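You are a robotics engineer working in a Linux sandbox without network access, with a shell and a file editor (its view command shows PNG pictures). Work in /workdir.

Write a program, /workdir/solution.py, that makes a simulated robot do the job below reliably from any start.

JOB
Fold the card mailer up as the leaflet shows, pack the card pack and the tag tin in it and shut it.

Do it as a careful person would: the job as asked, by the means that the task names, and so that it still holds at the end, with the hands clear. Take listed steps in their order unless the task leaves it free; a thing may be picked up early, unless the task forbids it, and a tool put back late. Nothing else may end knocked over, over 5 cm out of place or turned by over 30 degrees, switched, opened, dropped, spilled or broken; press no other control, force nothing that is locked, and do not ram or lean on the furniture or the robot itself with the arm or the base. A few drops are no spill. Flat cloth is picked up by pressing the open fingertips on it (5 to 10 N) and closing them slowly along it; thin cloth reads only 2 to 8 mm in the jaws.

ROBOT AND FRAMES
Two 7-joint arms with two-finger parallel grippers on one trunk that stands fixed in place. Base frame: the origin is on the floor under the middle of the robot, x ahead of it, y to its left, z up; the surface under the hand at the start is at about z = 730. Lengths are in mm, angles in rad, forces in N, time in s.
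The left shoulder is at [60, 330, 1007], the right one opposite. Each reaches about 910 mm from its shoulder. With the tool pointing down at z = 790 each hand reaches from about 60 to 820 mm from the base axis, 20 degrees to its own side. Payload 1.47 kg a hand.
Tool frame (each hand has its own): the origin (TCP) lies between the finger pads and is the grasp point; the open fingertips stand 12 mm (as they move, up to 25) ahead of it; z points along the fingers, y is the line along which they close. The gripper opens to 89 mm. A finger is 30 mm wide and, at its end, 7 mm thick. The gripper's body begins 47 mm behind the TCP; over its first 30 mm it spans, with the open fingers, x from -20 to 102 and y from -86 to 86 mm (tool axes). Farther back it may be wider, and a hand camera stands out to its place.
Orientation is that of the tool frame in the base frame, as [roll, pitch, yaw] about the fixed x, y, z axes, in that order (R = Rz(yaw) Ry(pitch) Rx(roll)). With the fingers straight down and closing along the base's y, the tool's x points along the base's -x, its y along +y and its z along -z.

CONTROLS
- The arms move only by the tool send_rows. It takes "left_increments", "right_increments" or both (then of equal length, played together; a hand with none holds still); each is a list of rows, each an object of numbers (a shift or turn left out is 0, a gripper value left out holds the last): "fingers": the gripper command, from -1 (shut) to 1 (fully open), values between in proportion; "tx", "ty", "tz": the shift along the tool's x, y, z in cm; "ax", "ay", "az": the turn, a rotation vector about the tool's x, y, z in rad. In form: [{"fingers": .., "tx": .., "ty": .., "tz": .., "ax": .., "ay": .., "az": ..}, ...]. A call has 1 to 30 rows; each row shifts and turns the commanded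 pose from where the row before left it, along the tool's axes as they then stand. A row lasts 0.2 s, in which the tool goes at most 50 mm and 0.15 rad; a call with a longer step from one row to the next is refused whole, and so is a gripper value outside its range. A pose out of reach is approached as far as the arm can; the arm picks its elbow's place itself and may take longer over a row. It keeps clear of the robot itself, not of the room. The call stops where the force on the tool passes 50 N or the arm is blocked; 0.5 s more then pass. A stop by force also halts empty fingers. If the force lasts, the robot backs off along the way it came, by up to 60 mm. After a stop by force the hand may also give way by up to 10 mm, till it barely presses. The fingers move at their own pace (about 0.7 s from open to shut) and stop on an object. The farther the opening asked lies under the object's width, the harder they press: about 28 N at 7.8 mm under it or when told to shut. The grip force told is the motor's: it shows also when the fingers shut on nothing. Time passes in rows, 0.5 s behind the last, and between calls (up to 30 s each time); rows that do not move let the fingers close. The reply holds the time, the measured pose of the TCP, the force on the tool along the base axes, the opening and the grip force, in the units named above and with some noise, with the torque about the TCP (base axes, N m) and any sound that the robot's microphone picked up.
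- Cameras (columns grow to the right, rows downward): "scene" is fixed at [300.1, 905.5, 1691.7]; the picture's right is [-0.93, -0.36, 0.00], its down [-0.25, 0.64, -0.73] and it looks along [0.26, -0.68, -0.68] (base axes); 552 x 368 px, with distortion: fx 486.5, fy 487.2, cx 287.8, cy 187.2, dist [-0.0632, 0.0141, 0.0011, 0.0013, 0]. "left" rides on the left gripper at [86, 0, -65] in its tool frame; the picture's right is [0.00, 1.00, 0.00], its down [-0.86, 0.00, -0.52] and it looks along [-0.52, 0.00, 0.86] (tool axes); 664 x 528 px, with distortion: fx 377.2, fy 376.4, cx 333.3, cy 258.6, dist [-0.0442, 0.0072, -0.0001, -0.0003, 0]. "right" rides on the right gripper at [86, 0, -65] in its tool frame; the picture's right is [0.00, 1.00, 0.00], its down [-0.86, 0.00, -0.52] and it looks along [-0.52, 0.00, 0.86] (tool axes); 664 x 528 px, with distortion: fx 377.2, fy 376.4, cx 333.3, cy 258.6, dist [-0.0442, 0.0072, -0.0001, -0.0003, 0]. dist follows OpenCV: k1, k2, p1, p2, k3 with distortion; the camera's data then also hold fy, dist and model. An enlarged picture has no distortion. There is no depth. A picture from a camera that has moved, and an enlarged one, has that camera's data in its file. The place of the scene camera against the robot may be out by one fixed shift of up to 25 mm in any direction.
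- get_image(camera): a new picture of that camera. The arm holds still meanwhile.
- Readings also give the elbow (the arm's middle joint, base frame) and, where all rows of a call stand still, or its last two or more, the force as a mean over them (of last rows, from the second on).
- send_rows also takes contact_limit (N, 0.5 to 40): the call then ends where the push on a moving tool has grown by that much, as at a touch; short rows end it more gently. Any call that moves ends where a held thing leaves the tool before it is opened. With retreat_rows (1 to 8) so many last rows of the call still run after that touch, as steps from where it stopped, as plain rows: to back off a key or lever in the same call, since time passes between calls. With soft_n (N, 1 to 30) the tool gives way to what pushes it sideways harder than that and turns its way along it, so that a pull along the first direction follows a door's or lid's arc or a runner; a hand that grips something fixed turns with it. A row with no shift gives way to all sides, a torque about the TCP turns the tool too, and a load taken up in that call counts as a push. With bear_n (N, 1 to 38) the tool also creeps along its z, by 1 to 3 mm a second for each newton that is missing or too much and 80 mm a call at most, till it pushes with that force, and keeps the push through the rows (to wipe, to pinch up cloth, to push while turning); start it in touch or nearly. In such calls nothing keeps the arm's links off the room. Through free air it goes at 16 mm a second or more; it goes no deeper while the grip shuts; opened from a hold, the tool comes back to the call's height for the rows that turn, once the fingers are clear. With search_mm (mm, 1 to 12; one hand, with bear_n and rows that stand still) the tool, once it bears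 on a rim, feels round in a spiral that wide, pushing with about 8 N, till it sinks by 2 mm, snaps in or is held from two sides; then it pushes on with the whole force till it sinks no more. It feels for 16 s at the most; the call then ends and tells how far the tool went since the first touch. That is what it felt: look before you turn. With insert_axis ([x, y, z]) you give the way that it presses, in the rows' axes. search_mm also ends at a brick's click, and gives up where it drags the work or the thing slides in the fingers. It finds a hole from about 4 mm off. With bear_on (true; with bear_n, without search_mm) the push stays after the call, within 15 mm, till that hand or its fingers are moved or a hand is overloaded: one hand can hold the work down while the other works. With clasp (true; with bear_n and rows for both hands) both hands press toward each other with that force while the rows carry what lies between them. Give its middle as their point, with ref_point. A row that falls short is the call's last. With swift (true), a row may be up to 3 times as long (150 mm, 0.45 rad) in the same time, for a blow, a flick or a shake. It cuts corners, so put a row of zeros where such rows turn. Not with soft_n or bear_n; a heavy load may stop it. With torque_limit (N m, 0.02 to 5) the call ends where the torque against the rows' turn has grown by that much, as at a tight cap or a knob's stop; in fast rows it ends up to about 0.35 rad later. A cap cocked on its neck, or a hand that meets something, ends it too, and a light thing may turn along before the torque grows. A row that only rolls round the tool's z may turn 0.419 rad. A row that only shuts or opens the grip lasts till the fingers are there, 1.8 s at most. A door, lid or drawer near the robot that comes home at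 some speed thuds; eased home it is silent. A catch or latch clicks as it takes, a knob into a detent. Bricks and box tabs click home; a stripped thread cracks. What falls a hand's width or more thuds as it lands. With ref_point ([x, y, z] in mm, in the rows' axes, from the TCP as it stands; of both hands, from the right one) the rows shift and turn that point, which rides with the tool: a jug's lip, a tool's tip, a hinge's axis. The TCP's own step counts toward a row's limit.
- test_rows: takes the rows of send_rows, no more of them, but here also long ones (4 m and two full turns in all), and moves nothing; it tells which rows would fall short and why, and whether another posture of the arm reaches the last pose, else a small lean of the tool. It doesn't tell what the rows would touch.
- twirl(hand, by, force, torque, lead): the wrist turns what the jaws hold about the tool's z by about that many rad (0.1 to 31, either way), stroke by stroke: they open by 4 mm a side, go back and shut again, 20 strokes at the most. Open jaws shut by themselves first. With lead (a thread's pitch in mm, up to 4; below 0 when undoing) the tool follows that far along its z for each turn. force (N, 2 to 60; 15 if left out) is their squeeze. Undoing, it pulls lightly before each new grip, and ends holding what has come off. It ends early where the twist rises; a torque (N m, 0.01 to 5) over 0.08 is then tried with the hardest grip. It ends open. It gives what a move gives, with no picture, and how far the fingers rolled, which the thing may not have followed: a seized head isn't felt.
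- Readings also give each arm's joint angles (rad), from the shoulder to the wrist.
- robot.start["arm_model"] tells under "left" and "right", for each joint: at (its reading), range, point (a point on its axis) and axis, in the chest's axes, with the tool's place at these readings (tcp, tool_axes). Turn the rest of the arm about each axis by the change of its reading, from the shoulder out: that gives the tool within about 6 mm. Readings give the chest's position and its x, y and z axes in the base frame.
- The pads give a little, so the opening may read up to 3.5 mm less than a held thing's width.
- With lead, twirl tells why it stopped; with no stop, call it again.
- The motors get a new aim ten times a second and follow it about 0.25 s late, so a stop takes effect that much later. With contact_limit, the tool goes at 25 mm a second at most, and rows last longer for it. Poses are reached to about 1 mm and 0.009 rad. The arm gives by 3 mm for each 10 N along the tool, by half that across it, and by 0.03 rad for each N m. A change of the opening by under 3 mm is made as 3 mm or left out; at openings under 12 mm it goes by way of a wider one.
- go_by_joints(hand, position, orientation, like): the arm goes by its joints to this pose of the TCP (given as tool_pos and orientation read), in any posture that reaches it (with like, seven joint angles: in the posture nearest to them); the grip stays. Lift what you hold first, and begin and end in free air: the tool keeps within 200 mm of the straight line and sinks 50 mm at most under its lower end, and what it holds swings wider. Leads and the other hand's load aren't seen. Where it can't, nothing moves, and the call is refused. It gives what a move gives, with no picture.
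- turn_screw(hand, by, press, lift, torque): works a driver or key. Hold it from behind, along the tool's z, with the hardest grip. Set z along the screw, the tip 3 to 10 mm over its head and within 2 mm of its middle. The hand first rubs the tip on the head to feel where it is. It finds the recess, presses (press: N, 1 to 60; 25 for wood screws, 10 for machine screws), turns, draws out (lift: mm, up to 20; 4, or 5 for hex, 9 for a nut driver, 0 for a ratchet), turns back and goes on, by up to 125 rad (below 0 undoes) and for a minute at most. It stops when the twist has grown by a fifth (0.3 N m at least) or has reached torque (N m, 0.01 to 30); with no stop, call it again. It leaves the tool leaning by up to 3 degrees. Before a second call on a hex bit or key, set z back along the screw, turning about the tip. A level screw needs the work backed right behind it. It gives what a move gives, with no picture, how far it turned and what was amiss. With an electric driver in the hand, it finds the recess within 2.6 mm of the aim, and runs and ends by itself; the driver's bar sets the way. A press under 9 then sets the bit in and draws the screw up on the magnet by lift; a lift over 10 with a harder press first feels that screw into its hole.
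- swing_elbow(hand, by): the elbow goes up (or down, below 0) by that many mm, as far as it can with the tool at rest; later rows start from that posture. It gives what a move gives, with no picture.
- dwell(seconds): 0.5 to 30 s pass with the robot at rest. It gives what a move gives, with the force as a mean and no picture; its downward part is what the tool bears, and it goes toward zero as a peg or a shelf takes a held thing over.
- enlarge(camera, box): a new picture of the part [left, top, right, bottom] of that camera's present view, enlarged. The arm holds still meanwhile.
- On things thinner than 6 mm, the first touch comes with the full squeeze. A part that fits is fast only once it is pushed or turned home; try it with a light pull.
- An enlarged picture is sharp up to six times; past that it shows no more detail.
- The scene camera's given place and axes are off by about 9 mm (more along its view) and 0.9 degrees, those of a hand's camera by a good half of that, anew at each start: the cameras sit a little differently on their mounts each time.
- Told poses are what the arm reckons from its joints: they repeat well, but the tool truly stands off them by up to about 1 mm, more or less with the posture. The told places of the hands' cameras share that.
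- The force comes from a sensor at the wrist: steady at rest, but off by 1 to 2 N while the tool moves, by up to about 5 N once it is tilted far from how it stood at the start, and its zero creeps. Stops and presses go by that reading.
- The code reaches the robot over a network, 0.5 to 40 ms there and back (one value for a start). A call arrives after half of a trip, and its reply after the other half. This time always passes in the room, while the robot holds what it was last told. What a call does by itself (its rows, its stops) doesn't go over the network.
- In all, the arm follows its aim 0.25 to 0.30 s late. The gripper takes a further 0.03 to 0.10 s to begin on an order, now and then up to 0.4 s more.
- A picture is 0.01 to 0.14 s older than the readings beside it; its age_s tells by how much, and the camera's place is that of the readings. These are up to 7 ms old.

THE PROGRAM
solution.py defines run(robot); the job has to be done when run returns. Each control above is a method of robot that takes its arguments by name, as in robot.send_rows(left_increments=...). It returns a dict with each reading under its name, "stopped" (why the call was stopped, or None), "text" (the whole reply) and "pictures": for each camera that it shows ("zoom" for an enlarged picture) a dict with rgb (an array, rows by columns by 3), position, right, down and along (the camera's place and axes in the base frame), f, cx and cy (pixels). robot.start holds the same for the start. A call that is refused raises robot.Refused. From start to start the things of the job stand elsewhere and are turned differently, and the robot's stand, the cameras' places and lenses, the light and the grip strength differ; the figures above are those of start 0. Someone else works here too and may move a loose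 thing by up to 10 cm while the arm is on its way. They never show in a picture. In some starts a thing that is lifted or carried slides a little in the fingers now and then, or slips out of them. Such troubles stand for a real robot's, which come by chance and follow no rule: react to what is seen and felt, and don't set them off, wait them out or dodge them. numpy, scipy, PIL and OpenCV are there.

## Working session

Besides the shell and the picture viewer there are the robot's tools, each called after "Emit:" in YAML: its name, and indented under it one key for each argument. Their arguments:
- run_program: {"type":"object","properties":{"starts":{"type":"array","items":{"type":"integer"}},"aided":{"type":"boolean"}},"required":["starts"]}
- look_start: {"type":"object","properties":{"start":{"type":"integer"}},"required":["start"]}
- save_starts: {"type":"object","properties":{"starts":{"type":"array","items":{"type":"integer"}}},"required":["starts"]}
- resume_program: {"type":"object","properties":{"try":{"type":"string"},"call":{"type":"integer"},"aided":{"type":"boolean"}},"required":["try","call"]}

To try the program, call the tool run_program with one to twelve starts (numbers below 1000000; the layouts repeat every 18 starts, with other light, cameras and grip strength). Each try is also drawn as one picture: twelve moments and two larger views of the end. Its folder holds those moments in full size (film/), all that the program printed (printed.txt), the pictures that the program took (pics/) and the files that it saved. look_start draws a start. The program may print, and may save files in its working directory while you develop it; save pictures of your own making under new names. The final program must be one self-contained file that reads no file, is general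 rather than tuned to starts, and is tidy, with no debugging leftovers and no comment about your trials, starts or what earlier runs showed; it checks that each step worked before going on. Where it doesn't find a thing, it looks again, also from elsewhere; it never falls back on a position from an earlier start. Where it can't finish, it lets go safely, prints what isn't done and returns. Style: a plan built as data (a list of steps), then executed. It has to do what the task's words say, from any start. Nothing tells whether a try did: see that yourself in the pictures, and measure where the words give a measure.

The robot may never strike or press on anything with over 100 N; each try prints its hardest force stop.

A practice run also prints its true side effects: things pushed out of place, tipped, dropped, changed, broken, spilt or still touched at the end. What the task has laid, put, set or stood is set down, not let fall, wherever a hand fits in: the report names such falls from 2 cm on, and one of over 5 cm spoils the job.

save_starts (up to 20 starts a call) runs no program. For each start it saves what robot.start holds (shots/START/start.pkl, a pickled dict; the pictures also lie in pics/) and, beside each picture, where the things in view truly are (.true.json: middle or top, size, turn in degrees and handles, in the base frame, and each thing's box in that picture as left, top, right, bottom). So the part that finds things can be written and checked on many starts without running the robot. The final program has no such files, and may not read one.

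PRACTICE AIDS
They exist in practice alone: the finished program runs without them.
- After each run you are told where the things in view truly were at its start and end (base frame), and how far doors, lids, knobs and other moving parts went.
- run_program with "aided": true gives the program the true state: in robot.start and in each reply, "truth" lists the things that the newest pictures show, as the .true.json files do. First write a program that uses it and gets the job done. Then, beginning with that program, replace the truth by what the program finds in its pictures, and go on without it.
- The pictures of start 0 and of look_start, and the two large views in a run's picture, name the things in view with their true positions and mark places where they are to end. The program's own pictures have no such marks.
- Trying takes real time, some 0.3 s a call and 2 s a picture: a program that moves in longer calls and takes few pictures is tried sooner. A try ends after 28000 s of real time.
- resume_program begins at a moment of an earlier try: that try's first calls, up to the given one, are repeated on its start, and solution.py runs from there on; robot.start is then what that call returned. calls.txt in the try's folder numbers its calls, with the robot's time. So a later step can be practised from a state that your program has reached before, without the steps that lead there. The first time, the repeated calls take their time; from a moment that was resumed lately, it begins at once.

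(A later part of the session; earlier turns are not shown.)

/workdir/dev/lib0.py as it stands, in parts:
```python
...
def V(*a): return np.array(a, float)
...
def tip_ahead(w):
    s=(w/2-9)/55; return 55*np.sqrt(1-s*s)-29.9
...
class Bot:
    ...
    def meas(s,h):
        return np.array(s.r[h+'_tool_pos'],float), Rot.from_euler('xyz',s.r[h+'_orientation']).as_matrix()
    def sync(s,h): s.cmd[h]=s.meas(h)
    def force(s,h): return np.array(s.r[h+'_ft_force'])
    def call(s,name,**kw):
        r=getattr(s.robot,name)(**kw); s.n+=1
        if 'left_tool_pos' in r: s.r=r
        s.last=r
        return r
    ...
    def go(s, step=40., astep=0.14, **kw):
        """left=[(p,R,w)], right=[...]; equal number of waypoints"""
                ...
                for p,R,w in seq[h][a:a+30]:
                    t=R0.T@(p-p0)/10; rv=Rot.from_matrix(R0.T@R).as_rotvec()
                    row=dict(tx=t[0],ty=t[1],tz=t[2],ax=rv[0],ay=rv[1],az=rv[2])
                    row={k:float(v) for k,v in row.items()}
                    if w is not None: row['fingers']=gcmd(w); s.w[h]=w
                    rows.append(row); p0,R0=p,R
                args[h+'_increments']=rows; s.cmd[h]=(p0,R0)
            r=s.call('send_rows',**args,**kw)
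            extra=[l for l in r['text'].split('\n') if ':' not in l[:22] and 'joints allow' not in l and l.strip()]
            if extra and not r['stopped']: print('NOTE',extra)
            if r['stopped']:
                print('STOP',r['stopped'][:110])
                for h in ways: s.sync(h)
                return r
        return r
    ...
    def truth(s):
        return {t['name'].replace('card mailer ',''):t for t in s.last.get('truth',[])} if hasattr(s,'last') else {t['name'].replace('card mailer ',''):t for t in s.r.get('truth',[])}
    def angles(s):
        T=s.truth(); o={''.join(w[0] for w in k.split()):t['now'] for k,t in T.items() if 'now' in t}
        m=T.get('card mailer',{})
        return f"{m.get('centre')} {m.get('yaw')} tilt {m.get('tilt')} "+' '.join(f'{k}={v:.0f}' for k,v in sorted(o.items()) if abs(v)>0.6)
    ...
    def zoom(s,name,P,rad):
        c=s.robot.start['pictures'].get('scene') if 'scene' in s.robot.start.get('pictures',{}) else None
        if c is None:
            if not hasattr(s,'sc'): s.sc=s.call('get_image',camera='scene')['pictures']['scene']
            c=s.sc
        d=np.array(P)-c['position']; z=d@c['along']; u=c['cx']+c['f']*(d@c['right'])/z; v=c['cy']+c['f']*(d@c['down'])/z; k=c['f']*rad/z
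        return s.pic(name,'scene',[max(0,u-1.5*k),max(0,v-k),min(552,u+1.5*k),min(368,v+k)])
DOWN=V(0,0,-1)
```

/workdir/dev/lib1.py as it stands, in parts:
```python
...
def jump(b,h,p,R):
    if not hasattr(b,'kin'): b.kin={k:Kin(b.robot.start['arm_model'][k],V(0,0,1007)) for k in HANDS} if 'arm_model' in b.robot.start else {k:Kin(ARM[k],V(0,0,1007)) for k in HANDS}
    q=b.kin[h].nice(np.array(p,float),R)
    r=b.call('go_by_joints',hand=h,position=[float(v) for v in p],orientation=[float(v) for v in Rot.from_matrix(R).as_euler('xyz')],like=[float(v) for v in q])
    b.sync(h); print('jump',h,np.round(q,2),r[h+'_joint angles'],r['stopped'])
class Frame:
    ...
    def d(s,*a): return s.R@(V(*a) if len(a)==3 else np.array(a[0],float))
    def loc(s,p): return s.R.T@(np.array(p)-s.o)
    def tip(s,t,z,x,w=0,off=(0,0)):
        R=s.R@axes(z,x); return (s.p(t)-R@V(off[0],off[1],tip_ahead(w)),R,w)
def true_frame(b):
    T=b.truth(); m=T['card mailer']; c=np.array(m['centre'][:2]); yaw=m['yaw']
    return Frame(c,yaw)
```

Emit:
run_program:
  starts: [3]
  aided: true

```text
start 3: the program ran to its end; ended at 42 s after 29 calls; force stops 0; side effects: mailer is still touched; picture: runs/005_start3/film.png
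truly, at the start (base frame, mm): card mailer middle [460.0, 53.0, 731.0], turned -94.0 degrees; card pack middle [536.0, 424.0, 739.0], turned -73.0 degrees; card mailer inside top [464.0, 53.0, 733.0], turned -94.0 degrees; tag tin middle [560.0, -211.0, 739.0], turned -87.0 degrees; card mailer left front ear middle [378.0, 187.0, 731.0], turned to -0.0 degrees (shut 90.0, open 0.0); card mailer left wall top middle [473.0, 222.0, 731.0], turned to 0.0 degrees (shut 90.0, open 0.0); card mailer left outer wall middle [470.0, 187.0, 731.0], turned to 0.0 degrees (shut 90.0, open 0.0); card mailer left inner wall middle [475.0, 256.0, 731.0], turned to 0.0 degrees (shut 90.0, open 0.0); card mailer right wall top middle [447.0, -117.0, 731.0], turned to 0.0 degrees (shut 90.0, open 0.0); card mailer right outer wall middle [449.0, -82.0, 731.0], turned to 0.0 degrees (shut 90.0, open 0.0); card mailer right back ear middle [541.0, -81.0, 731.0], turned to 0.0 degrees (shut 90.0, open 0.0); card mailer right inner wall middle [444.0, -151.0, 731.0], turned to 0.0 degrees (shut 90.0, open 0.0); card mailer right front ear middle [359.0, -67.0, 731.0], turned to -0.0 degrees (shut 90.0, open 0.0); card mailer left back ear middle [561.0, 173.0, 731.0], turned to 0.0 degrees (shut 90.0, open 0.0); card mailer front wall middle [367.0, 60.0, 731.0], turned to 0.0 degrees (shut 90.0, open 0.0); card mailer right lid wing middle [636.0, -76.0, 731.0], turned to 0.0 degrees (shut 90.0, open 0.0)
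truly, at the end (base frame, mm): card mailer middle [461.0, 52.0, 731.0], turned -94.0 degrees; card pack middle [536.0, 424.0, 739.0], turned -73.0 degrees; card mailer inside top [465.0, 51.0, 733.0], turned -94.0 degrees; tag tin middle [560.0, -211.0, 739.0], turned -87.0 degrees; card mailer front wall middle [369.0, 59.0, 731.0], turned to 0.0 degrees (shut 90.0, open 0.0); card mailer back wall middle [554.0, 44.0, 731.0], turned to 0.0 degrees (shut 90.0, open 0.0); card mailer right front ear middle [360.0, -68.0, 732.0], turned to 0.0 degrees (shut 90.0, open 0.0); card mailer left outer wall middle [472.0, 186.0, 731.0], turned to 0.0 degrees (shut 90.0, open 0.0); card mailer left back ear middle [562.0, 171.0, 732.0], turned to 0.0 degrees (shut 90.0, open 0.0); card mailer right outer wall middle [451.0, -83.0, 732.0], turned to 0.0 degrees (shut 90.0, open 0.0); card mailer left wall top middle [474.0, 221.0, 732.0], turned to -0.0 degrees (shut 90.0, open 0.0); card mailer left front ear middle [380.0, 186.0, 732.0], turned to 0.0 degrees (shut 90.0, open 0.0); card mailer right wall top middle [448.0, -118.0, 732.0], turned to -0.0 degrees (shut 90.0, open 0.0); card mailer lid middle [645.0, 37.0, 732.0], turned to -0.0 degrees (shut 90.0, open 0.0); card mailer right back ear middle [543.0, -83.0, 732.0], turned to 0.0 degrees (shut 90.0, open 0.0); card mailer left inner wall middle [477.0, 255.0, 732.0], turned to -0.0 degrees (shut 90.0, open 0.0)
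truly, parts that move: card mailer left front ear turns from 90 (shut) to 0 (open) degrees: -0 at the start, -0 to -0 on the way, 0 at the end; card mailer left wall top turns from 90 (shut) to 0 (open) degrees: 0 at the start, 0 to 0 on the way, -0 at the end; card mailer left outer wall turns from 90 (shut) to 0 (open) degrees: 0 at the start, 0 to 0 on the way, 0 at the end; card mailer left inner wall turns from 90 (shut) to 0 (open) degrees: 0 at the start, 0 to 0 on the way, -0 at the end; card mailer right wall top turns from 90 (shut) to 0 (open) degrees: 0 at the start, 0 to 0 on the way, -0 at the end; card mailer right outer wall turns from 90 (shut) to 0 (open) degrees: 0 at the start, 0 to 0 on the way, 0 at the end; card mailer right back ear turns from 90 (shut) to 0 (open) degrees: 0 at the start, 0 to 0 on the way, 0 at the end; card mailer right inner wall turns from 90 (shut) to 0 (open) degrees: 0 at the start, 0 to 0 on the way, 0 at the end
l pressing with: 20']
-131.6 [ 0.1 -0.2  0. ] [  50.1 -131.8   25. ]
NOTE ['left_still pressing with: 20']
-130.9 [-0.1  0.1  0. ] [  50.6 -131.1   25.1]
NOTE ['left_still pressing with: 20']
-130.2 [0.  0.  0.1] [  50.8 -130.5   25.3]
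NOTE ['left_still pressing with: 20']
-129.5 [ 0.2 -0.1  0.2] [  50.8 -130.5   25.3]
NOTE ['left_still pressing with: 20']
-128.8 [0.1 0.  0.2] [  50.9 -129.8   25.5]
NOTE ['left_still pressing with: 20']
-128.1 [ 0.4 -0.7  1.9] [  49.8 -128.9   26.2]
NOTE ['left_still pressing with: 20']
-127.4 [ 0.3 -1.3  3. ] [  49.8 -128.5   26.3]
NOTE ['left_still pressing with: 20']
-126.7 [ 0.5 -2.7  4.7] [  49.5 -127.6   26.9]
NOTE ['left_still pressing with: 20']
-126.0 [ 0.3 -2.6  4.4] [  49.5 -127.5   26.9]
NOTE ['left_still pressing with: 20']
-125.3 [ 0.4 -2.9  5.1] [  49.3 -126.8   26.9]
[461.0, 52.0, 731.0] -94.0 tilt 0 
NOTE ['left_still pressing with: 20']
[20 t=32.9] a2 | r p=[330.5  12.  757.5] e=[-0.8 -0.5  0.3] a=0.005 F=[0.  0.7 1. ] w=0.0
[461.0, 52.0, 731.0] -94.0 tilt 0 
NOTE ['left_still pressing with: 20']
[21 t=33.8] a5 | r p=[330.6  12.7 760.4] e=[-0.9  0.2  0.2] a=0.002 F=[-0.1  0.   0.2] w=0.0
[461.0, 52.0, 731.0] -94.0 tilt 0 
NOTE ['left_still pressing with: 20']
[22 t=35.0] a10 | r p=[331.4  12.2 765.2] e=[-0.8 -0.3  0.1] a=0.003 F=[-0.1 -0.1  0.2] w=0.0
[461.0, 52.0, 731.0] -94.0 tilt 0 
NOTE ['left_still pressing with: 20']
[23 t=36.1] a15 | r p=[333.1  12.4 769.9] e=[-0.1  0.  -0. ] a=0.002 F=[ 0.2 -0.1  0. ] w=0.0
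[461.0, 52.0, 731.0] -94.0 tilt 0 
NOTE ['left_still pressing with: 20']
[24 t=37.3] a20 | r p=[334.2  11.7 774.5] e=[-0.5 -0.6 -0.1] a=0.003 F=[0.2 0.1 0. ] w=0.0
[461.0, 52.0, 731.0] -94.0 tilt 0 
[461.0, 52.0, 731.0] -94.0 tilt 0 
NOTE ['left_still pressing with: 20']
[26 t=38.9] y-110 | l p=[485.9  77.3 759.8] e=[ 1.6 -2.  -1.1] a=0.010 F=[-2.9  5.6 19.4] w=0.0 | r p=[339.6  11.3 766.4] e=[ 0.  -0.6  0. ] a=0.000 F=[ 0.1 -0.1  0. ] w=0.0
[461.0, 52.0, 731.0] -94.0 tilt 0 
NOTE ['left_still pressing with: 20']
[27 t=40.5] y-100 | l p=[486.   77.2 759.8] e=[ 1.7 -2.1 -1.1] a=0.010 F=[-2.8  5.6 19.1] w=0.0 | r p=[349.4  11.3 766.4] e=[-0.2  0.1  0. ] a=0.002 F=[ 0.1 -0.1  0. ] w=0.0
[461.0, 52.0, 731.0] -94.0 tilt 0 
NOTE ['left_still pressing with: 20']
[28 t=41.6] y-95 | l p=[486.   77.2 759.8] e=[ 1.7 -2.1 -1.1] a=0.010 F=[-2.5  5.7 18.8] w=0.0 | r p=[355.   10.4 768.1] e=[ 0.5 -0.4 -0.3] a=0.002 F=[ 0.1 -0.2  0.1] w=0.0
[461.0, 52.0, 731.0] -94.0 tilt 0 
[461.0, 52.0, 731.0] -94.0 tilt 0
```

```bash
cd /workdir; head -c -2400 $(ls -d runs/* | tail -1)/printed.txt
```

```text
jump left [ 0.45  0.14 -0.05  2.09  0.44  0.94  1.64] [0.529, 0.143, -0.133, 2.091, 0.459, 0.946, 1.625] None
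jump right [ 0.93 -0.25 -0.05  2.39  0.14  0.84  2.44] [0.846, -0.243, 0.026, 2.382, 0.162, 0.85, 2.421] None
STOP stopped in row 1 (right hand): the force on the tool changed by as much as was asked; the commanded pose now l
[5 t=16.0] r touch | r p=[321.9  13.4 754.6] e=[0. 0. 0.] a=0.000 F=[-0.1 -0.1  0.9] w=0.0
table 0.24136013499787623
NOTE ['left_still pressing with: 20']
[6 t=17.4] l press | l p=[485.6  77.7 759.8] e=[ 1.3 -1.6 -1.1] a=0.011 F=[-3.5  6.5 19.6] w=0.0
chest axes: [[1.0, 0.0, 0.0004], [0.0, 1.0, -0.0001], [-0.0004, 0.0001, 1.0]]
NOTE ['left_still pressing with: 20']
[7 t=18.1] r up | l p=[485.7  77.7 759.8] e=[ 1.4 -1.6 -1.1] a=0.011 F=[-3.4  6.6 19.3] w=0.0 | r p=[321.3  12.4 754.8] e=[-0.3 -0.9 -0.4] a=0.004 F=[0.2 0.2 0.1] w=0.0
NOTE ['left_still pressing with: 20']
-133.0 [ 0.1 -0.1  0.2] [  50.1 -133.6   24.8]
NOTE ['left_still pressing with: 20']
-132.3 [0.2 0.  0. ] [  50.4 -132.5   24.9]
NOTE ['left_still pressing with: 20']
-131.6 [ 0.1 -0.2  0. ] [  50.1 -131.8   25. ]
NOTE ['left_still pressing with
```

```bash
cd /workdir && sed -i "s/and 'joints allow' not in l/and 'joints allow' not in l and 'still pressing' not in l/; s/print('STOP',r\['stopped'\]\[:110\])/('as much as was asked' in r['stopped']) or print('STOP',r['stopped'][:160])/" dev/lib0.py && cat > dev/e3.py <<'EOF'
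def run(robot):
    b=Bot(robot); F=Frame((460,53),-94.3)
    zl=(0.35,0,-1)
    P=F.tip((-50,20,150),zl,(-1,0,0)); jump(b,'left',P[0],P[1])
    P=F.tip((70,-140,200),(-.2,0,-1),(1,0,0)); jump(b,'right',P[0],P[1])
    b.go(left=F.tip((-50,20,8),zl,(-1,0,0)),right=F.tip((70,-135,30),DOWN,(1,0,0))); b.go(left=[(None,None)]*2)
    b.go(left=[(None,None)]*3,bear_n=25,bear_on=True)
    # tool y = z x x ; with x=+X, z down: y = -Y
    for name,w,tilt,off in (('pad4',89,4,44.5),('pad15',89,15,44.5),('pad28',70,28,35),('out-15',0,-15,-7)):
        z=(0,np.sin(np.radians(tilt)),-np.cos(np.radians(tilt)))
        T=lambda y,h:F.tip((70,y,h),z,(1,0,0),w,(0,off))
        Fc=true_frame(b); ye=-124.5+F.loc(Fc.o)[1]
        b.go(right=[T(ye-6,30)]+[T(ye-6,8)]*4,step=30)
        b.go(right=T(ye-6,-4),contact_limit=2); 
        p,R=b.meas('right'); h0=F.loc(p+R@V(0,off,tip_ahead(w)))[2]
        print(name,'corner height at touch',round(h0,2),'edge',round(ye,1))
        for dy in (-2,0.5,2):
            b.go(right=[T(ye+dy,h0-0.3)]*3,step=2); p,R=b.meas('right')
            print('  ',dy,np.round(F.R.T@b.force('right'),1),np.round(F.loc(p+R@V(0,off,tip_ahead(w))),1))
        r=-61.5-(-124.5+2); y0=ye+2+r
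        for a in (4,12):
            b.go(right=T(y0-r*np.cos(np.radians(a)),h0+r*np.sin(np.radians(a))),step=1.5); print('   a',a,np.round(F.R.T@b.force('right'),1),b.angles())
        b.go(right=T(ye-10,20),step=20); print('   off',b.angles())
EOF
cat dev/lib0.py dev/arm.py dev/lib1.py dev/e3.py > solution.py
```

```text
(no output)
```

Emit:
run_program:
  starts: [3]
  aided: true

```text
start 3: the program ran to its end; ended at 60 s after 37 calls; force stops 0; side effects: mailer is still touched; picture: runs/006_start3/film.png
truly, at the start (base frame, mm): card mailer middle [460.0, 53.0, 731.0], turned -94.0 degrees; card pack middle [536.0, 424.0, 739.0], turned -73.0 degrees; card mailer inside top [464.0, 53.0, 733.0], turned -94.0 degrees; tag tin middle [560.0, -211.0, 739.0], turned -87.0 degrees; card mailer left front ear middle [378.0, 187.0, 731.0], turned to -0.0 degrees (shut 90.0, open 0.0); card mailer left wall top middle [473.0, 222.0, 731.0], turned to 0.0 degrees (shut 90.0, open 0.0); card mailer left outer wall middle [470.0, 187.0, 731.0], turned to 0.0 degrees (shut 90.0, open 0.0); card mailer left inner wall middle [475.0, 256.0, 731.0], turned to 0.0 degrees (shut 90.0, open 0.0); card mailer right wall top middle [447.0, -117.0, 731.0], turned to 0.0 degrees (shut 90.0, open 0.0); card mailer right outer wall middle [449.0, -82.0, 731.0], turned to 0.0 degrees (shut 90.0, open 0.0); card mailer right back ear middle [541.0, -81.0, 731.0], turned to 0.0 degrees (shut 90.0, open 0.0); card mailer right inner wall middle [444.0, -151.0, 731.0], turned to 0.0 degrees (shut 90.0, open 0.0); card mailer right front ear middle [359.0, -67.0, 731.0], turned to -0.0 degrees (shut 90.0, open 0.0); card mailer left back ear middle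 [561.0, 173.0, 731.0], turned to 0.0 degrees (shut 90.0, open 0.0); card mailer front wall middle [367.0, 60.0, 731.0], turned to 0.0 degrees (shut 90.0, open 0.0); card mailer right lid wing middle [636.0, -76.0, 731.0], turned to 0.0 degrees (shut 90.0, open 0.0)
truly, at the end (base frame, mm): card mailer middle [464.0, 49.0, 731.0], turned -94.0 degrees; card pack middle [536.0, 424.0, 739.0], turned -73.0 degrees; card mailer inside top [468.0, 49.0, 733.0], turned -94.0 degrees; tag tin middle [560.0, -211.0, 739.0], turned -87.0 degrees; card mailer left outer wall middle [473.0, 184.0, 732.0], turned to 0.0 degrees (shut 90.0, open 0.0); card mailer right front ear middle [364.0, -72.0, 732.0], turned to -0.0 degrees (shut 90.0, open 0.0); card mailer front wall middle [372.0, 55.0, 732.0], turned to 1.1 degrees (shut 90.0, open 0.0); card mailer back wall middle [557.0, 43.0, 731.0], turned to 0.0 degrees (shut 90.0, open 0.0); card mailer left back ear middle [564.0, 171.0, 732.0], turned to 0.0 degrees (shut 90.0, open 0.0); card mailer left wall top middle [475.0, 219.0, 732.0], turned to -0.0 degrees (shut 90.0, open 0.0); card mailer left front ear middle [381.0, 182.0, 732.0], turned to 0.0 degrees (shut 90.0, open 0.0); card mailer left inner wall middle [477.0, 253.0, 732.0], turned to -0.0 degrees (shut 90.0, open 0.0); card mailer right outer wall middle [456.0, -85.0, 732.0], turned to 0.0 degrees (shut 90.0, open 0.0); card mailer lid middle [648.0, 38.0, 732.0], turned to -0.0 degrees (shut 90.0, open 0.0); card mailer left lid wing middle [657.0, 153.0, 732.0], turned to 0.0 degrees (shut 90.0, open 0.0); card mailer right wall top middle [453.0, -120.0, 732.0], turned to -0.0 degrees (shut 90.0, open 0.0)
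truly, parts that move: card mailer left front ear turns from 90 (shut) to 0 (open) degrees: -0 at the start, -0 to -0 on the way, 0 at the end; card mailer left wall top turns from 90 (shut) to 0 (open) degrees: 0 at the start, 0 to 0 on the way, -0 at the end; card mailer left outer wall turns from 90 (shut) to 0 (open) degrees: 0 at the start, 0 to 0 on the way, 0 at the end; card mailer left inner wall turns from 90 (shut) to 0 (open) degrees: 0 at the start, 0 to 0 on the way, -0 at the end; card mailer right wall top turns from 90 (shut) to 0 (open) degrees: 0 at the start, 0 to 0 on the way, -0 at the end; card mailer right outer wall turns from 90 (shut) to 0 (open) degrees: 0 at the start, 0 to 0 on the way, 0 at the end; card mailer right back ear turns from 90 (shut) to 0 (open) degrees: 0 at the start, 0 to 0 on the way, 0 at the end; card mailer right inner wall turns from 90 (shut) to 0 (open) degrees: 0 at the start, 0 to 0 on the way, -0 at the end
jump left [0.35 0.05 0.01 2.22 0.45 0.82 1.56] [0.613, 0.047, -0.251, 2.222, 0.461, 0.826, 1.553] None
jump right [ 0.85 -0.3  -0.01  2.44  0.15  0.86  2.4 ] [0.792, -0.3, 0.051, 2.433, 0.175, 0.862, 2.382] None
pad4 corner height at touch 0.81 edge -123.4
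   -2 [-0.9 -0.3  1.7] [  68.8 -125.8    0.7]
   0.5 [1.1 0.2 1.9] [  69.3 -122.5    0.8]
   2 [-0.  -1.   0.2] [  69.4 -122.2    0.8]
   a 4 [ 0.  -0.1  0. ] [462.0, 51.0, 731.0] -94.0 tilt 0 fw=1
   a 12 [-0.1  0.3  0.2] [462.0, 51.0, 731.0] -94.0 tilt 0 fw=1
   off [462.0, 51.0, 731.0] -94.0 tilt 0 fw=1
pad15 corner height at touch 1.67 edge -122.4
   -2 [-0.1 -0.1  0.6] [  70.3 -124.3    1.7]
   0.5 [-0.1 -0.1  0.3] [  70.3 -121.8    1.7]
   2 [-0.  -2.   0.2] [  69.9 -121.2    1.6]
   a 4 [-0.1 -0.1  0.4] [463.0, 50.0, 731.0] -94.0 tilt 0 fw=1
   a 12 [-0.2 -0.   0.3] [463.0, 50.0, 731.0] -94.0 tilt 0 fw=1
   off [463.0, 50.0, 731.0] -94.0 tilt 0 fw=1
pad28 corner height at touch 2.89 edge -121.3
   -2 [-0.  -1.3  3.3] [  69.8 -123.1    3. ]
   0.5 [ 0.1 -1.8  3.1] [  70.2 -121.3    2.9]
   2 [ 0.5 -2.7  3.6] [  70.5 -119.8    2.9]
   a 4 [ 0.1 -0.3  0.3] [463.0, 50.0, 731.0] -94.0 tilt 0 fw=1
   a 12 [ 0.1 -0.4  0.4] [464.0, 50.0, 731.0] -94.0 tilt 0 fw=1
   off [464.0, 50.0, 731.0] -94.0 tilt 0 fw=1
out-15 corner height at touch -0.64 edge -120.3
   -2 [ 0.4 -1.5  2.4] [  69.4 -122.4   -0.7]
   0.5 [ 0.1 -1.5  2.7] [  69.2 -120.5   -0.8]
   2 [ 0.4 -3.1  3.6] [  69.3 -120.2   -0.8]
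   a 4 [ 0.4  0.2 -0.3] [464.0, 49.0, 731.0] -94.0 tilt 0 fw=1
   a 12 [ 0.1  0.2 -0.2] [464.0, 49.0, 731.0] -94.0 tilt 0 fw=1
   off [464.0, 49.0, 731.0] -94.0 tilt 0 fw=1
```

```bash
cd /workdir; head -c -2400 $(ls -d runs/* | tail -1)/printed.txt
```

```text
(no output)
```

```bash
cd /workdir && cat > dev/e4.py <<'EOF'
def run(robot):
    b=Bot(robot); F=Frame((460,53),-94.3)
    P=F.tip((50,-100,200),(-.2,0,-1),(1,0,0)); jump(b,'right',P[0],P[1])
    def T(y,h,tilt,w):
        # inner finger's pad corner at (y,h); tilt>0 leans the hand over the base
        z=(0,-np.sin(np.radians(tilt)),-np.cos(np.radians(tilt)))
        return F.tip((50,y,h),z,(1,0,0),w,(0,-w/2))
    def st(tag):
        print(tag,np.round(F.R.T@b.force('right'),1),np.round(F.loc(b.meas('right')[0]),1),b.r['right_opening'],b.r['right_gripper_force'],b.angles())
    b.go(right=[T(-55,30,-2,74)]+[T(-55,8,-2,74)]*3,step=30)
    b.go(right=T(-55,-4,-2,74),contact_limit=2); st('touch')
    p,R=b.meas('right'); h0=F.loc(p+R@V(0,-37,tip_ahead(74)))[2]; print('h0',h0)
    b.go(right=[T(-55,h0-6,-2,74)]*2); st('press')
    for w in (70,66): b.go(right=[T(-55-(74-w)/2,h0-6,-2,w)]*4); st(f'w{w}')
    for a in (3,8,15,25,35):
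        b.go(right=T(-59,h0-6+7*np.sin(np.radians(a)),a,66),astep=0.03); st(f'a{a}')
    b.zoom('z1',F.p(50,-80,30),70)
    p,R=b.cmd['right']
    b.go(right=[(p-R[:,2]*8,R,80)]*4); st('open')
    b.go(right=(p-R[:,2]*60,R,80)); st('back')
    b.call('dwell',seconds=3); st('dwell')
EOF
cat dev/lib0.py dev/arm.py dev/lib1.py dev/e4.py > solution.py
```

```text
(no output)
```

Emit:
run_program:
  starts: [3]
  aided: true

```text
start 3: the program ran to its end; ended at 28 s after 15 calls; force stops 0; side effects: none; picture: runs/007_start3/film.png
truly, at the start (base frame, mm): card mailer middle [460.0, 53.0, 731.0], turned -94.0 degrees; card pack middle [536.0, 424.0, 739.0], turned -73.0 degrees; card mailer inside top [464.0, 53.0, 733.0], turned -94.0 degrees; tag tin middle [560.0, -211.0, 739.0], turned -87.0 degrees; card mailer left front ear middle [378.0, 187.0, 731.0], turned to -0.0 degrees (shut 90.0, open 0.0); card mailer left wall top middle [473.0, 222.0, 731.0], turned to 0.0 degrees (shut 90.0, open 0.0); card mailer left outer wall middle [470.0, 187.0, 731.0], turned to 0.0 degrees (shut 90.0, open 0.0); card mailer left inner wall middle [475.0, 256.0, 731.0], turned to 0.0 degrees (shut 90.0, open 0.0); card mailer right wall top middle [447.0, -117.0, 731.0], turned to 0.0 degrees (shut 90.0, open 0.0); card mailer right outer wall middle [449.0, -82.0, 731.0], turned to 0.0 degrees (shut 90.0, open 0.0); card mailer right back ear middle [541.0, -81.0, 731.0], turned to 0.0 degrees (shut 90.0, open 0.0); card mailer right inner wall middle [444.0, -151.0, 731.0], turned to 0.0 degrees (shut 90.0, open 0.0); card mailer right front ear middle [359.0, -67.0, 731.0], turned to -0.0 degrees (shut 90.0, open 0.0); card mailer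 left back ear middle [561.0, 173.0, 731.0], turned to 0.0 degrees (shut 90.0, open 0.0); card mailer front wall middle [367.0, 60.0, 731.0], turned to 0.0 degrees (shut 90.0, open 0.0); card mailer right lid wing middle [636.0, -76.0, 731.0], turned to 0.0 degrees (shut 90.0, open 0.0)
truly, at the end (base frame, mm): card mailer middle [458.0, 53.0, 732.0], turned -94.0 degrees; card pack middle [536.0, 424.0, 739.0], turned -73.0 degrees; card mailer inside top [462.0, 53.0, 733.0], turned -94.0 degrees; tag tin middle [560.0, -211.0, 739.0], turned -87.0 degrees; card mailer front wall middle [366.0, 60.0, 732.0], turned to 1.0 degrees (shut 90.0, open 0.0); card mailer right outer wall middle [448.0, -81.0, 732.0], turned to 0.0 degrees (shut 90.0, open 0.0); card mailer right front ear middle [357.0, -67.0, 732.0], turned to 0.0 degrees (shut 90.0, open 0.0); card mailer right wall top middle [445.0, -116.0, 732.0], turned to -0.0 degrees (shut 90.0, open 0.0); card mailer back wall middle [551.0, 46.0, 732.0], turned to -0.0 degrees (shut 90.0, open 0.0); card mailer right back ear middle [540.0, -81.0, 732.0], turned to 0.0 degrees (shut 90.0, open 0.0); card mailer right inner wall middle [442.0, -150.0, 732.0], turned to -0.0 degrees (shut 90.0, open 0.0); card mailer left front ear middle [377.0, 187.0, 732.0], turned to 0.0 degrees (shut 90.0, open 0.0); card mailer left outer wall middle [469.0, 188.0, 732.0], turned to 0.0 degrees (shut 90.0, open 0.0); card mailer left back ear middle [560.0, 173.0, 732.0], turned to 0.0 degrees (shut 90.0, open 0.0); card mailer left wall top middle [471.0, 222.0, 732.0], turned to 0.0 degrees (shut 90.0, open 0.0); card mailer lid middle [642.0, 39.0, 731.0], turned to 0.0 degrees (shut 90.0, open 0.0)
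truly, parts that move: card mailer left front ear turns from 90 (shut) to 0 (open) degrees: -0 at the start, -0 to -0 on the way, 0 at the end; card mailer left wall top turns from 90 (shut) to 0 (open) degrees: 0 at the start, 0 to 0 on the way, 0 at the end; card mailer left outer wall turns from 90 (shut) to 0 (open) degrees: 0 at the start, 0 to 0.1 on the way, 0 at the end; card mailer left inner wall turns from 90 (shut) to 0 (open) degrees: 0 at the start, 0 to 0 on the way, -0 at the end; card mailer right wall top turns from 90 (shut) to 0 (open) degrees: 0 at the start, 0 to 0 on the way, -0 at the end; card mailer right outer wall turns from 90 (shut) to 0 (open) degrees: 0 at the start, 0 to 0.1 on the way, 0 at the end; card mailer right back ear turns from 90 (shut) to 0 (open) degrees: 0 at the start, 0 to 0 on the way, 0 at the end; card mailer right inner wall turns from 90 (shut) to 0 (open) degrees: 0 at the start, 0 to 0 on the way, -0 at the end
jump right [ 0.83 -0.16 -0.03  2.3   0.16  0.86  2.35] [0.787, -0.159, 0.009, 2.297, 0.166, 0.86, 2.342] None
touch [ 0.2 -0.6  1.1] [ 50.  -92.8  19.4] 74.1 0.3 [460.0, 53.0, 731.0] -94.0 tilt 0 
h0 3.3262998925972624
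press [ 4.1 -2.2 11.8] [ 49.5 -92.   18.4] 75.6 4.0 [460.0, 53.0, 731.0] -94.0 tilt 0 
w70 [ 3.4 -1.5 11. ] [ 49.  -90.7  19.8] 71.1 3.7 [459.0, 53.0, 731.0] -94.0 tilt 0 
w66 [ 2.2 -0.1  9.9] [ 48.4 -90.7  20.7] 68.1 4.8 [460.0, 54.0, 731.0] -94.0 tilt 0 
STOP stopped in row 3 (right hand): the held thing left the tool; the commanded pose is now the measured one
a3 [ 0.9 -1.   3.7] [ 48.2 -87.3  24.4] 64.8 0.1 [460.0, 54.0, 731.0] -94.0 tilt 0 fw=1
a8 [0.5 2.5 7.8] [ 48.3 -84.8  26.3] 66.0 2.8 [460.0, 54.0, 731.0] -94.0 tilt 0 fw=1
a15 [-0.7  2.8  5.6] [ 49.  -81.8  29.9] 65.7 1.7 [459.0, 53.0, 731.0] -95.0 tilt 0 fw=1
a25 [-0.1  1.8  2.9] [ 49.9 -78.8  32.4] 65.7 0.6 [456.0, 53.0, 732.0] -95.0 tilt 0 fw=1
a35 [0.9 0.9 2.5] [ 50.3 -73.9  36.5] 65.1 0.4 [456.0, 53.0, 732.0] -95.0 tilt 0 fw=1
open [0.7 0.4 0. ] [ 50.7 -70.   42.4] 80.1 0.1 [458.0, 53.0, 731.0] -94.0 tilt 0 fw=1
back [ 0.6  0.3 -0.8] [ 50.9 -39.9  84. ] 80.4 0.0 [458.0, 53.0, 732.0] -94.0 tilt 0 fw=1
dwell [ 0.5  0.4 -0.4] [ 50.6 -40.1  84.2] 80.4 0.1 [458.0, 53.0, 732.0] -94.0 tilt 0 fw=1
```

```bash
cd /workdir; cp $(ls -d runs/* | tail -1)/z1.png /tmp/a.png
```

```text
(no output)
```

View /tmp/a.png

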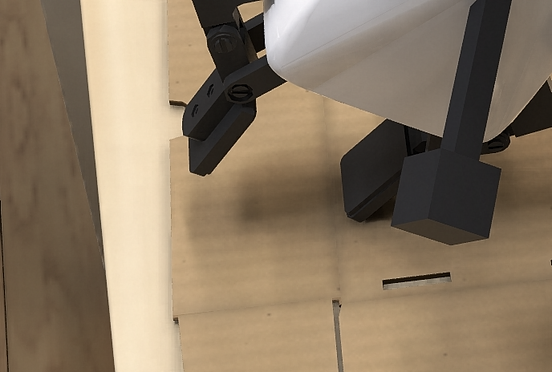

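```bash
cd /workdir && cat > dev/e5.py <<'EOF'
def run(robot):
    b=Bot(robot); F=Frame((460,53),-94.3)
    def st(tag,h='right'):
        print(tag,np.round(F.R.T@b.force(h),1),np.round(F.R.T@np.array(b.r[h+'_torque']),2),np.round(F.loc(b.meas(h)[0]),1),b.r[h+'_opening'],b.angles())
    P=F.tip((0,60,150),(0,0,-1),(0,1,0)); jump(b,'left',P[0],P[1])
    b.go(left=[F.tip((0,60,12),DOWN,(0,1,0),80)]*3)
    b.go(left=[(None,None)]*2,bear_n=8); b.sync('left'); st('l','left')
    b.go(left=(b.cmd['left'][0]+F.d(0,-50,0),None),bear_n=8,step=8); b.sync('left'); st('drag','left')
    b.go(left=(b.cmd['left'][0]+V(0,0,100),None))
    m=b.truth()['card mailer']; F=Frame(m['centre'],m['yaw'])
    zl=(0,-0.5,-1)
    b.go(left=[F.tip((0,130,60),zl,(0,1,0),80),F.tip((0,130,8),zl,(0,1,0),80)])
    b.go(left=[(None,None)]*2,bear_n=12,bear_on=True); st('hold','left')
    def G(a,r,w,dz=0):
        a=np.radians(a); u=V(0,-np.cos(a),np.sin(a))
        return F.tip(V(40,-61.5,1.4+dz)+r*u,-u,(1,0,0),w)
    P=G(40,150,50); jump(b,'right',P[0],P[1])
    z=V(0,np.cos(np.radians(40)),-np.sin(np.radians(40)))
    T=lambda y,h:F.tip((40,y,h),z,(1,0,0),50,(0,25))
    b.go(right=[T(-140,30),T(-140,-8),T(-116,-8)],step=15); st('under')
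    for y,h in((-116,-3),(-116,0),(-116,4),(-115,10),(-112,17),(-106,24)):
        b.go(right=[T(y,h)]*3,step=3); st(f'lift{h}')
    b.zoom('z1',F.p(40,-100,30),70)
    b.go(right=[T(-125,10),T(-140,10)],step=5); st('released')
    b.call('dwell',seconds=2); st('dwell')
EOF
cat dev/lib0.py dev/arm.py dev/lib1.py dev/e5.py > solution.py
```

```text
(no output)
```

Emit:
run_program:
  starts: [3]
  aided: true

```text
start 3: the program ran to its end; ended at 31 s after 18 calls; force stops 0; side effects: mailer lid is still touched; picture: runs/008_start3/film.png
truly, at the start (base frame, mm): card mailer middle [460.0, 53.0, 731.0], turned -94.0 degrees; card pack middle [536.0, 424.0, 739.0], turned -73.0 degrees; card mailer inside top [464.0, 53.0, 733.0], turned -94.0 degrees; tag tin middle [560.0, -211.0, 739.0], turned -87.0 degrees; card mailer left front ear middle [378.0, 187.0, 731.0], turned to -0.0 degrees (shut 90.0, open 0.0); card mailer left wall top middle [473.0, 222.0, 731.0], turned to 0.0 degrees (shut 90.0, open 0.0); card mailer left outer wall middle [470.0, 187.0, 731.0], turned to 0.0 degrees (shut 90.0, open 0.0); card mailer left inner wall middle [475.0, 256.0, 731.0], turned to 0.0 degrees (shut 90.0, open 0.0); card mailer right wall top middle [447.0, -117.0, 731.0], turned to 0.0 degrees (shut 90.0, open 0.0); card mailer right outer wall middle [449.0, -82.0, 731.0], turned to 0.0 degrees (shut 90.0, open 0.0); card mailer right back ear middle [541.0, -81.0, 731.0], turned to 0.0 degrees (shut 90.0, open 0.0); card mailer right inner wall middle [444.0, -151.0, 731.0], turned to 0.0 degrees (shut 90.0, open 0.0); card mailer right front ear middle [359.0, -67.0, 731.0], turned to -0.0 degrees (shut 90.0, open 0.0);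 card mailer left back ear middle [561.0, 173.0, 731.0], turned to 0.0 degrees (shut 90.0, open 0.0); card mailer front wall middle [367.0, 60.0, 731.0], turned to 0.0 degrees (shut 90.0, open 0.0); card mailer right lid wing middle [636.0, -76.0, 731.0], turned to 0.0 degrees (shut 90.0, open 0.0)
truly, at the end (base frame, mm): card mailer middle [431.0, 54.0, 732.0], turned -94.0 degrees; card pack middle [536.0, 424.0, 739.0], turned -73.0 degrees; card mailer inside top [435.0, 54.0, 733.0], turned -94.0 degrees; tag tin middle [560.0, -211.0, 739.0], turned -87.0 degrees; card mailer back wall middle [524.0, 47.0, 731.0], turned to -0.0 degrees (shut 90.0, open 0.0); card mailer lid middle [615.0, 40.0, 731.0], turned to 0.0 degrees (shut 90.0, open 0.0); card mailer front wall middle [339.0, 61.0, 732.0], turned to 0.1 degrees (shut 90.0, open 0.0); card mailer right front ear middle [330.0, -66.0, 732.0], turned to 0.0 degrees (shut 90.0, open 0.0); card mailer left lid wing middle [625.0, 155.0, 732.0], turned to 0.1 degrees (shut 90.0, open 0.0); card mailer right lid wing middle [607.0, -75.0, 732.0], turned to 0.1 degrees (shut 90.0, open 0.0); card mailer left back ear middle [532.0, 174.0, 732.0], turned to 0.1 degrees (shut 90.0, open 0.0); card mailer right back ear middle [513.0, -80.0, 732.0], turned to 0.1 degrees (shut 90.0, open 0.0); card mailer tuck flap middle [703.0, 33.0, 732.0], turned to 0.0 degrees (shut 90.0, open 0.0); card mailer right outer wall middle [421.0, -81.0, 732.0], turned to -0.0 degrees (shut 90.0, open 0.0); card mailer left front ear middle [349.0, 188.0, 732.0], turned to 0.0 degrees (shut 90.0, open 0.0); card mailer left outer wall middle [441.0, 188.0, 732.0], turned to 0.0 degrees (shut 90.0, open 0.0)
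truly, parts that move: card mailer left front ear turns from 90 (shut) to 0 (open) degrees: -0 at the start, -0 to -0 on the way, 0 at the end; card mailer left wall top turns from 90 (shut) to 0 (open) degrees: 0 at the start, 0 to 0 on the way, -0 at the end; card mailer left outer wall turns from 90 (shut) to 0 (open) degrees: 0 at the start, 0 to 0.1 on the way, 0 at the end; card mailer left inner wall turns from 90 (shut) to 0 (open) degrees: 0 at the start, 0 to 0 on the way, 0 at the end; card mailer right wall top turns from 90 (shut) to 0 (open) degrees: 0 at the start, 0 to 0 on the way, -0 at the end; card mailer right outer wall turns from 90 (shut) to 0 (open) degrees: 0 at the start, 0 to 0 on the way, -0 at the end; card mailer right back ear turns from 90 (shut) to 0 (open) degrees: 0 at the start, 0 to 0.1 on the way, 0.1 at the end; card mailer right inner wall turns from 90 (shut) to 0 (open) degrees: 0 at the start, 0 to 0 on the way, 0 at the end
jump left [ 0.53  0.29  0.02  1.86 -0.01  0.99  0.48] [0.536, 0.288, 0.016, 1.861, -0.007, 0.993, 0.478] None
l [0.1 0.  0. ] [-0.    0.02  0.  ] [ 0.2 60.6 21.5] 80.1 [460.0, 53.0, 731.0] -94.0 tilt 0 
drag [-0.4  3.4  7.2] [-0.04  0.06 -0.02] [ 0.9 14.7 17.1] 81.3 [432.0, 54.0, 731.0] -94.0 tilt 0 
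STOP stopped in row 3 (left hand): the held thing left the tool; the commanded pose is now the measured one
hold [-0.6  1.2  8.2] [0.05 0.   0.05] [ -0.2 137.1  22.3] 81.3 [431.0, 54.0, 732.0] -94.0 tilt 0 
jump right [ 1.25  0.08  0.26  2.51 -1.16  1.01 -2.25] [1.094, 0.08, 0.417, 2.508, -1.169, 1.025, -2.243] None
under [  4.1 -17.3   7.7] [-0.62 -0.08  0.25] [  39.8 -127.6   26.4] 51.9 [431.0, 54.0, 732.0] -94.0 tilt 0 
lift-3 [  0.  -14.7  -4.8] [-0.51 -0.11  0.21] [  39.8 -127.1   26.4] 53.1 [431.0, 54.0, 732.0] -94.0 tilt 0 
lift0 [ -0.2 -14.7  -6.2] [-0.54 -0.09  0.22] [  40.1 -127.    28.6] 53.1 [431.0, 54.0, 732.0] -94.0 tilt 0 
lift4 [ -0.9 -14.7  -8.3] [-0.47 -0.11  0.21] [  40.5 -126.8   31.2] 53.1 [431.0, 54.0, 732.0] -94.0 tilt 0 
lift10 [ 0.  -0.5  0.5] [-0.03 -0.    0.02] [  40.7 -115.4   43.5] 50.1 [431.0, 54.0, 732.0] -94.0 tilt 0 
lift17 [ 0.  -0.4  0.6] [-0.04 -0.    0.  ] [  40.5 -112.7   49.9] 50.1 [431.0, 54.0, 732.0] -94.0 tilt 0 
lift24 [ 0.  -0.5  0.5] [-0.02 -0.01  0.01] [  40.8 -106.4   57.4] 50.1 [431.0, 54.0, 732.0] -94.0 tilt 0 
released [ 0.1 -0.4  0.6] [-0.04 -0.    0.03] [  40.5 -140.6   42.7] 50.1 [431.0, 54.0, 732.0] -94.0 tilt 0 
dwell [-0.1 -0.4  0.7] [-0.05 -0.01  0.01] [  40.4 -140.4   42.7] 50.1 [431.0, 54.0, 732.0] -94.0 tilt 0
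```

```bash
cd /workdir; cp $(ls -d runs/* | tail -1)/z1.png /tmp/a.png; cat $(ls -d runs/* | tail -1)/calls.txt | tr '\n' ';'
```

```text
1 4.1 s go_by_joints;2 5.9 s send_rows;3 6.8 s send_rows;4 8.8 s send_rows;5 9.9 s send_rows;6 11.7 s send_rows;7 12.6 s send_rows;8 14.7 s go_by_joints;9 17.3 s send_rows;10 19.2 s send_rows;11 20.4 s send_rows;12 21.7 s send_rows;13 23.3 s send_rows;14 24.9 s send_rows;15 26.6 s send_rows;16 26.6 s enlarge;17 28.8 s send_rows;18 31.3 s dwell;
```

View /tmp/a.png

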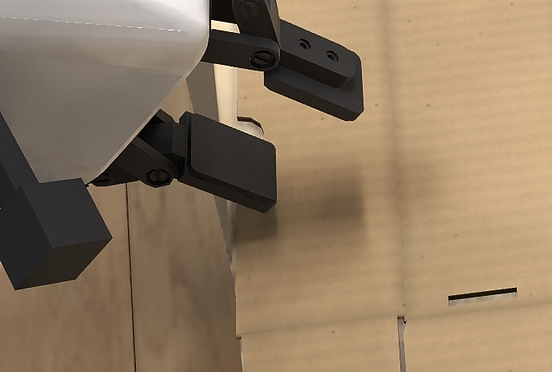

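```bash
cd /workdir && cat > dev/e5.py <<'EOF'
def run(robot):
    b=Bot(robot); F=Frame((460,53),-94.3)
    def st(tag,h='right'):
        print(tag,np.round(F.R.T@b.force(h),1),np.round(F.R.T@np.array(b.r[h+'_torque']),2)[0],np.round(F.loc(b.meas(h)[0])[1:]),b.r[h+'_opening'],b.angles()[14:])
    zl=(0,-0.4,-1)
    P=F.tip((0,130,150),zl,(0,1,0)); jump(b,'left',P[0],P[1])
    b.go(left=[F.tip((0,130,20),zl,(0,1,0),80)]*3+[F.tip((0,130,5),zl,(0,1,0),80)])
    b.go(left=F.tip((0,130,-2),zl,(0,1,0),80),step=4); st('l','left')
    b.go(left=(b.cmd['left'][0]+F.d(0,-62,0),None),step=8); st('drag','left'); print(b.angles())
    m=b.truth()['card mailer']; F=Frame(m['centre'],m['yaw'])
    def G(a,r,w,dz=0):
        a=np.radians(a); u=V(0,-np.cos(a),np.sin(a))
        return F.tip(V(40,-61.5,1.4+dz)+r*u,-u,(1,0,0),w)
    P=G(40,150,50); jump(b,'right',P[0],P[1])
    z=V(0,np.cos(np.radians(40)),-np.sin(np.radians(40)))
    T=lambda y,h:F.tip((40,y,h),z,(1,0,0),50,(0,25))
    b.go(right=[T(-140,30),T(-140,-8),T(-116,-8)],step=15); st('under')
    for y,h in((-116,-3),(-116,2),(-115,10),(-112,17),(-106,24)):
        b.go(right=[T(y,h)]*3,step=3); st(f'lift{h}')
    b.zoom('z1',F.p(40,-100,30),70)
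    b.go(right=[T(-125,5),T(-140,0)],step=5); st('released')
    b.call('dwell',seconds=2); st('dwell')
EOF
cat dev/lib0.py dev/arm.py dev/lib1.py dev/e5.py > solution.py
```

```text
(no output)
```

Emit:
run_program:
  starts: [3]
  aided: true

```text
start 3: the program ran to its end; ended at 26 s after 14 calls; force stops 0; side effects: mailer lid is still touched; picture: runs/009_start3/film.png
truly, at the start (base frame, mm): card mailer middle [460.0, 53.0, 731.0], turned -94.0 degrees; card pack middle [536.0, 424.0, 739.0], turned -73.0 degrees; card mailer inside top [464.0, 53.0, 733.0], turned -94.0 degrees; tag tin middle [560.0, -211.0, 739.0], turned -87.0 degrees; card mailer left front ear middle [378.0, 187.0, 731.0], turned to -0.0 degrees (shut 90.0, open 0.0); card mailer left wall top middle [473.0, 222.0, 731.0], turned to 0.0 degrees (shut 90.0, open 0.0); card mailer left outer wall middle [470.0, 187.0, 731.0], turned to 0.0 degrees (shut 90.0, open 0.0); card mailer left inner wall middle [475.0, 256.0, 731.0], turned to 0.0 degrees (shut 90.0, open 0.0); card mailer right wall top middle [447.0, -117.0, 731.0], turned to 0.0 degrees (shut 90.0, open 0.0); card mailer right outer wall middle [449.0, -82.0, 731.0], turned to 0.0 degrees (shut 90.0, open 0.0); card mailer right back ear middle [541.0, -81.0, 731.0], turned to 0.0 degrees (shut 90.0, open 0.0); card mailer right inner wall middle [444.0, -151.0, 731.0], turned to 0.0 degrees (shut 90.0, open 0.0); card mailer right front ear middle [359.0, -67.0, 731.0], turned to -0.0 degrees (shut 90.0, open 0.0); card mailer left back ear middle [561.0, 173.0, 731.0], turned to 0.0 degrees (shut 90.0, open 0.0); card mailer front wall middle [367.0, 60.0, 731.0], turned to 0.0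 degrees (shut 90.0, open 0.0); card mailer right lid wing middle [636.0, -76.0, 731.0], turned to 0.0 degrees (shut 90.0, open 0.0)
truly, at the end (base frame, mm): card mailer middle [410.0, 55.0, 731.0], turned -94.0 degrees; card pack middle [536.0, 424.0, 739.0], turned -73.0 degrees; card mailer inside top [414.0, 55.0, 733.0], turned -94.0 degrees; tag tin middle [560.0, -211.0, 739.0], turned -87.0 degrees; card mailer back wall middle [503.0, 48.0, 731.0], turned to -0.0 degrees (shut 90.0, open 0.0); card mailer lid middle [594.0, 42.0, 731.0], turned to 0.0 degrees (shut 90.0, open 0.0); card mailer front wall middle [318.0, 62.0, 732.0], turned to 0.0 degrees (shut 90.0, open 0.0); card mailer right front ear middle [310.0, -66.0, 732.0], turned to 0.0 degrees (shut 90.0, open 0.0); card mailer left lid wing middle [604.0, 157.0, 732.0], turned to 0.4 degrees (shut 90.0, open 0.0); card mailer right lid wing middle [587.0, -73.0, 732.0], turned to 0.3 degrees (shut 90.0, open 0.0); card mailer left back ear middle [511.0, 175.0, 732.0], turned to 0.4 degrees (shut 90.0, open 0.0); card mailer right back ear middle [493.0, -79.0, 732.0], turned to 0.3 degrees (shut 90.0, open 0.0); card mailer tuck flap middle [682.0, 36.0, 732.0], turned to 0.2 degrees (shut 90.0, open 0.0); card mailer left outer wall middle [420.0, 190.0, 732.0], turned to 0.0 degrees (shut 90.0, open 0.0); card mailer right outer wall middle [401.0, -80.0, 732.0], turned to 0.0 degrees (shut 90.0, open 0.0); card mailer left front ear middle [328.0, 189.0, 732.0], turned to 0.0 degrees (shut 90.0, open 0.0)
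truly, parts that move: card mailer left front ear turns from 90 (shut) to 0 (open) degrees: -0 at the start, -0 to 0.1 on the way, 0 at the end; card mailer left wall top turns from 90 (shut) to 0 (open) degrees: 0 at the start, 0 to 0 on the way, 0 at the end; card mailer left outer wall turns from 90 (shut) to 0 (open) degrees: 0 at the start, 0 to 0 on the way, 0 at the end; card mailer left inner wall turns from 90 (shut) to 0 (open) degrees: 0 at the start, 0 to 0 on the way, 0 at the end; card mailer right wall top turns from 90 (shut) to 0 (open) degrees: 0 at the start, 0 to 0 on the way, 0 at the end; card mailer right outer wall turns from 90 (shut) to 0 (open) degrees: 0 at the start, 0 to 0 on the way, 0 at the end; card mailer right back ear turns from 90 (shut) to 0 (open) degrees: 0 at the start, 0 to 0.3 on the way, 0.3 at the end; card mailer right inner wall turns from 90 (shut) to 0 (open) degrees: 0 at the start, 0 to 0 on the way, 0 at the end
jump left [0.42 1.   0.04 0.69 0.1  1.81 0.38] [0.44, 0.997, -0.019, 0.693, 0.147, 1.806, 0.36] None
l [-1.4 -5.3 14. ] 0.0 [136.  21.] 81.9 732.0] -94.0 tilt 0 
drag [-0.3  3.6  7.1] 0.05 [78. 18.] 82.8 732.0] -94.0 tilt 0 
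[411.0, 55.0, 732.0] -94.0 tilt 0 
jump right [ 1.27  0.08  0.3   2.5  -1.12  1.05 -2.23] [1.182, 0.08, 0.391, 2.503, -1.122, 1.054, -2.225] None
NOTE ["right hand out of reach, approached as far as the arm can: row 8 (row 8: the arm would meet the robot's body; short by 12.0 mm and 0.0 rad)"]
under [-0.1 -0.6  0.9] -0.05 [-140.   37.] 50.1 732.0] -94.0 tilt 0 
lift-3 [-0.2 -0.7  0.5] -0.01 [-140.   42.] 50.1 731.0] -94.0 tilt 0 
lift2 [ 0.2 -0.7  0.6] -0.03 [-140.   47.] 50.1 731.0] -94.0 tilt 0 
lift10 [ 0.  -0.5  0.6] -0.04 [-139.   55.] 50.1 731.0] -94.0 tilt 0 
lift17 [ 0.  -0.6  0.4] -0.01 [-137.   62.] 50.1 731.0] -94.0 tilt 0 
lift24 [ 0.1 -0.5  0.6] -0.04 [-130.   70.] 50.1 731.0] -94.0 tilt 0 
released [ 0.  -0.4  0.6] -0.05 [-165.   46.] 50.1 731.0] -94.0 tilt 0 
dwell [ 0.  -0.5  0.9] -0.08 [-165.   46.] 50.1 731.0] -94.0 tilt 0
```

```bash
cd /workdir; cp $(ls -d runs/* | tail -1)/z1.png /tmp/a.png; cat $(ls -d runs/* | tail -1)/calls.txt | tr '\n' ';'
```

```text
1 4.0 s go_by_joints;2 6.0 s send_rows;3 6.9 s send_rows;4 9.1 s send_rows;5 11.1 s go_by_joints;6 13.3 s send_rows;7 14.7 s send_rows;8 16.0 s send_rows;9 17.6 s send_rows;10 19.2 s send_rows;11 20.9 s send_rows;12 20.9 s enlarge;13 23.5 s send_rows;14 26.0 s dwell;
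```

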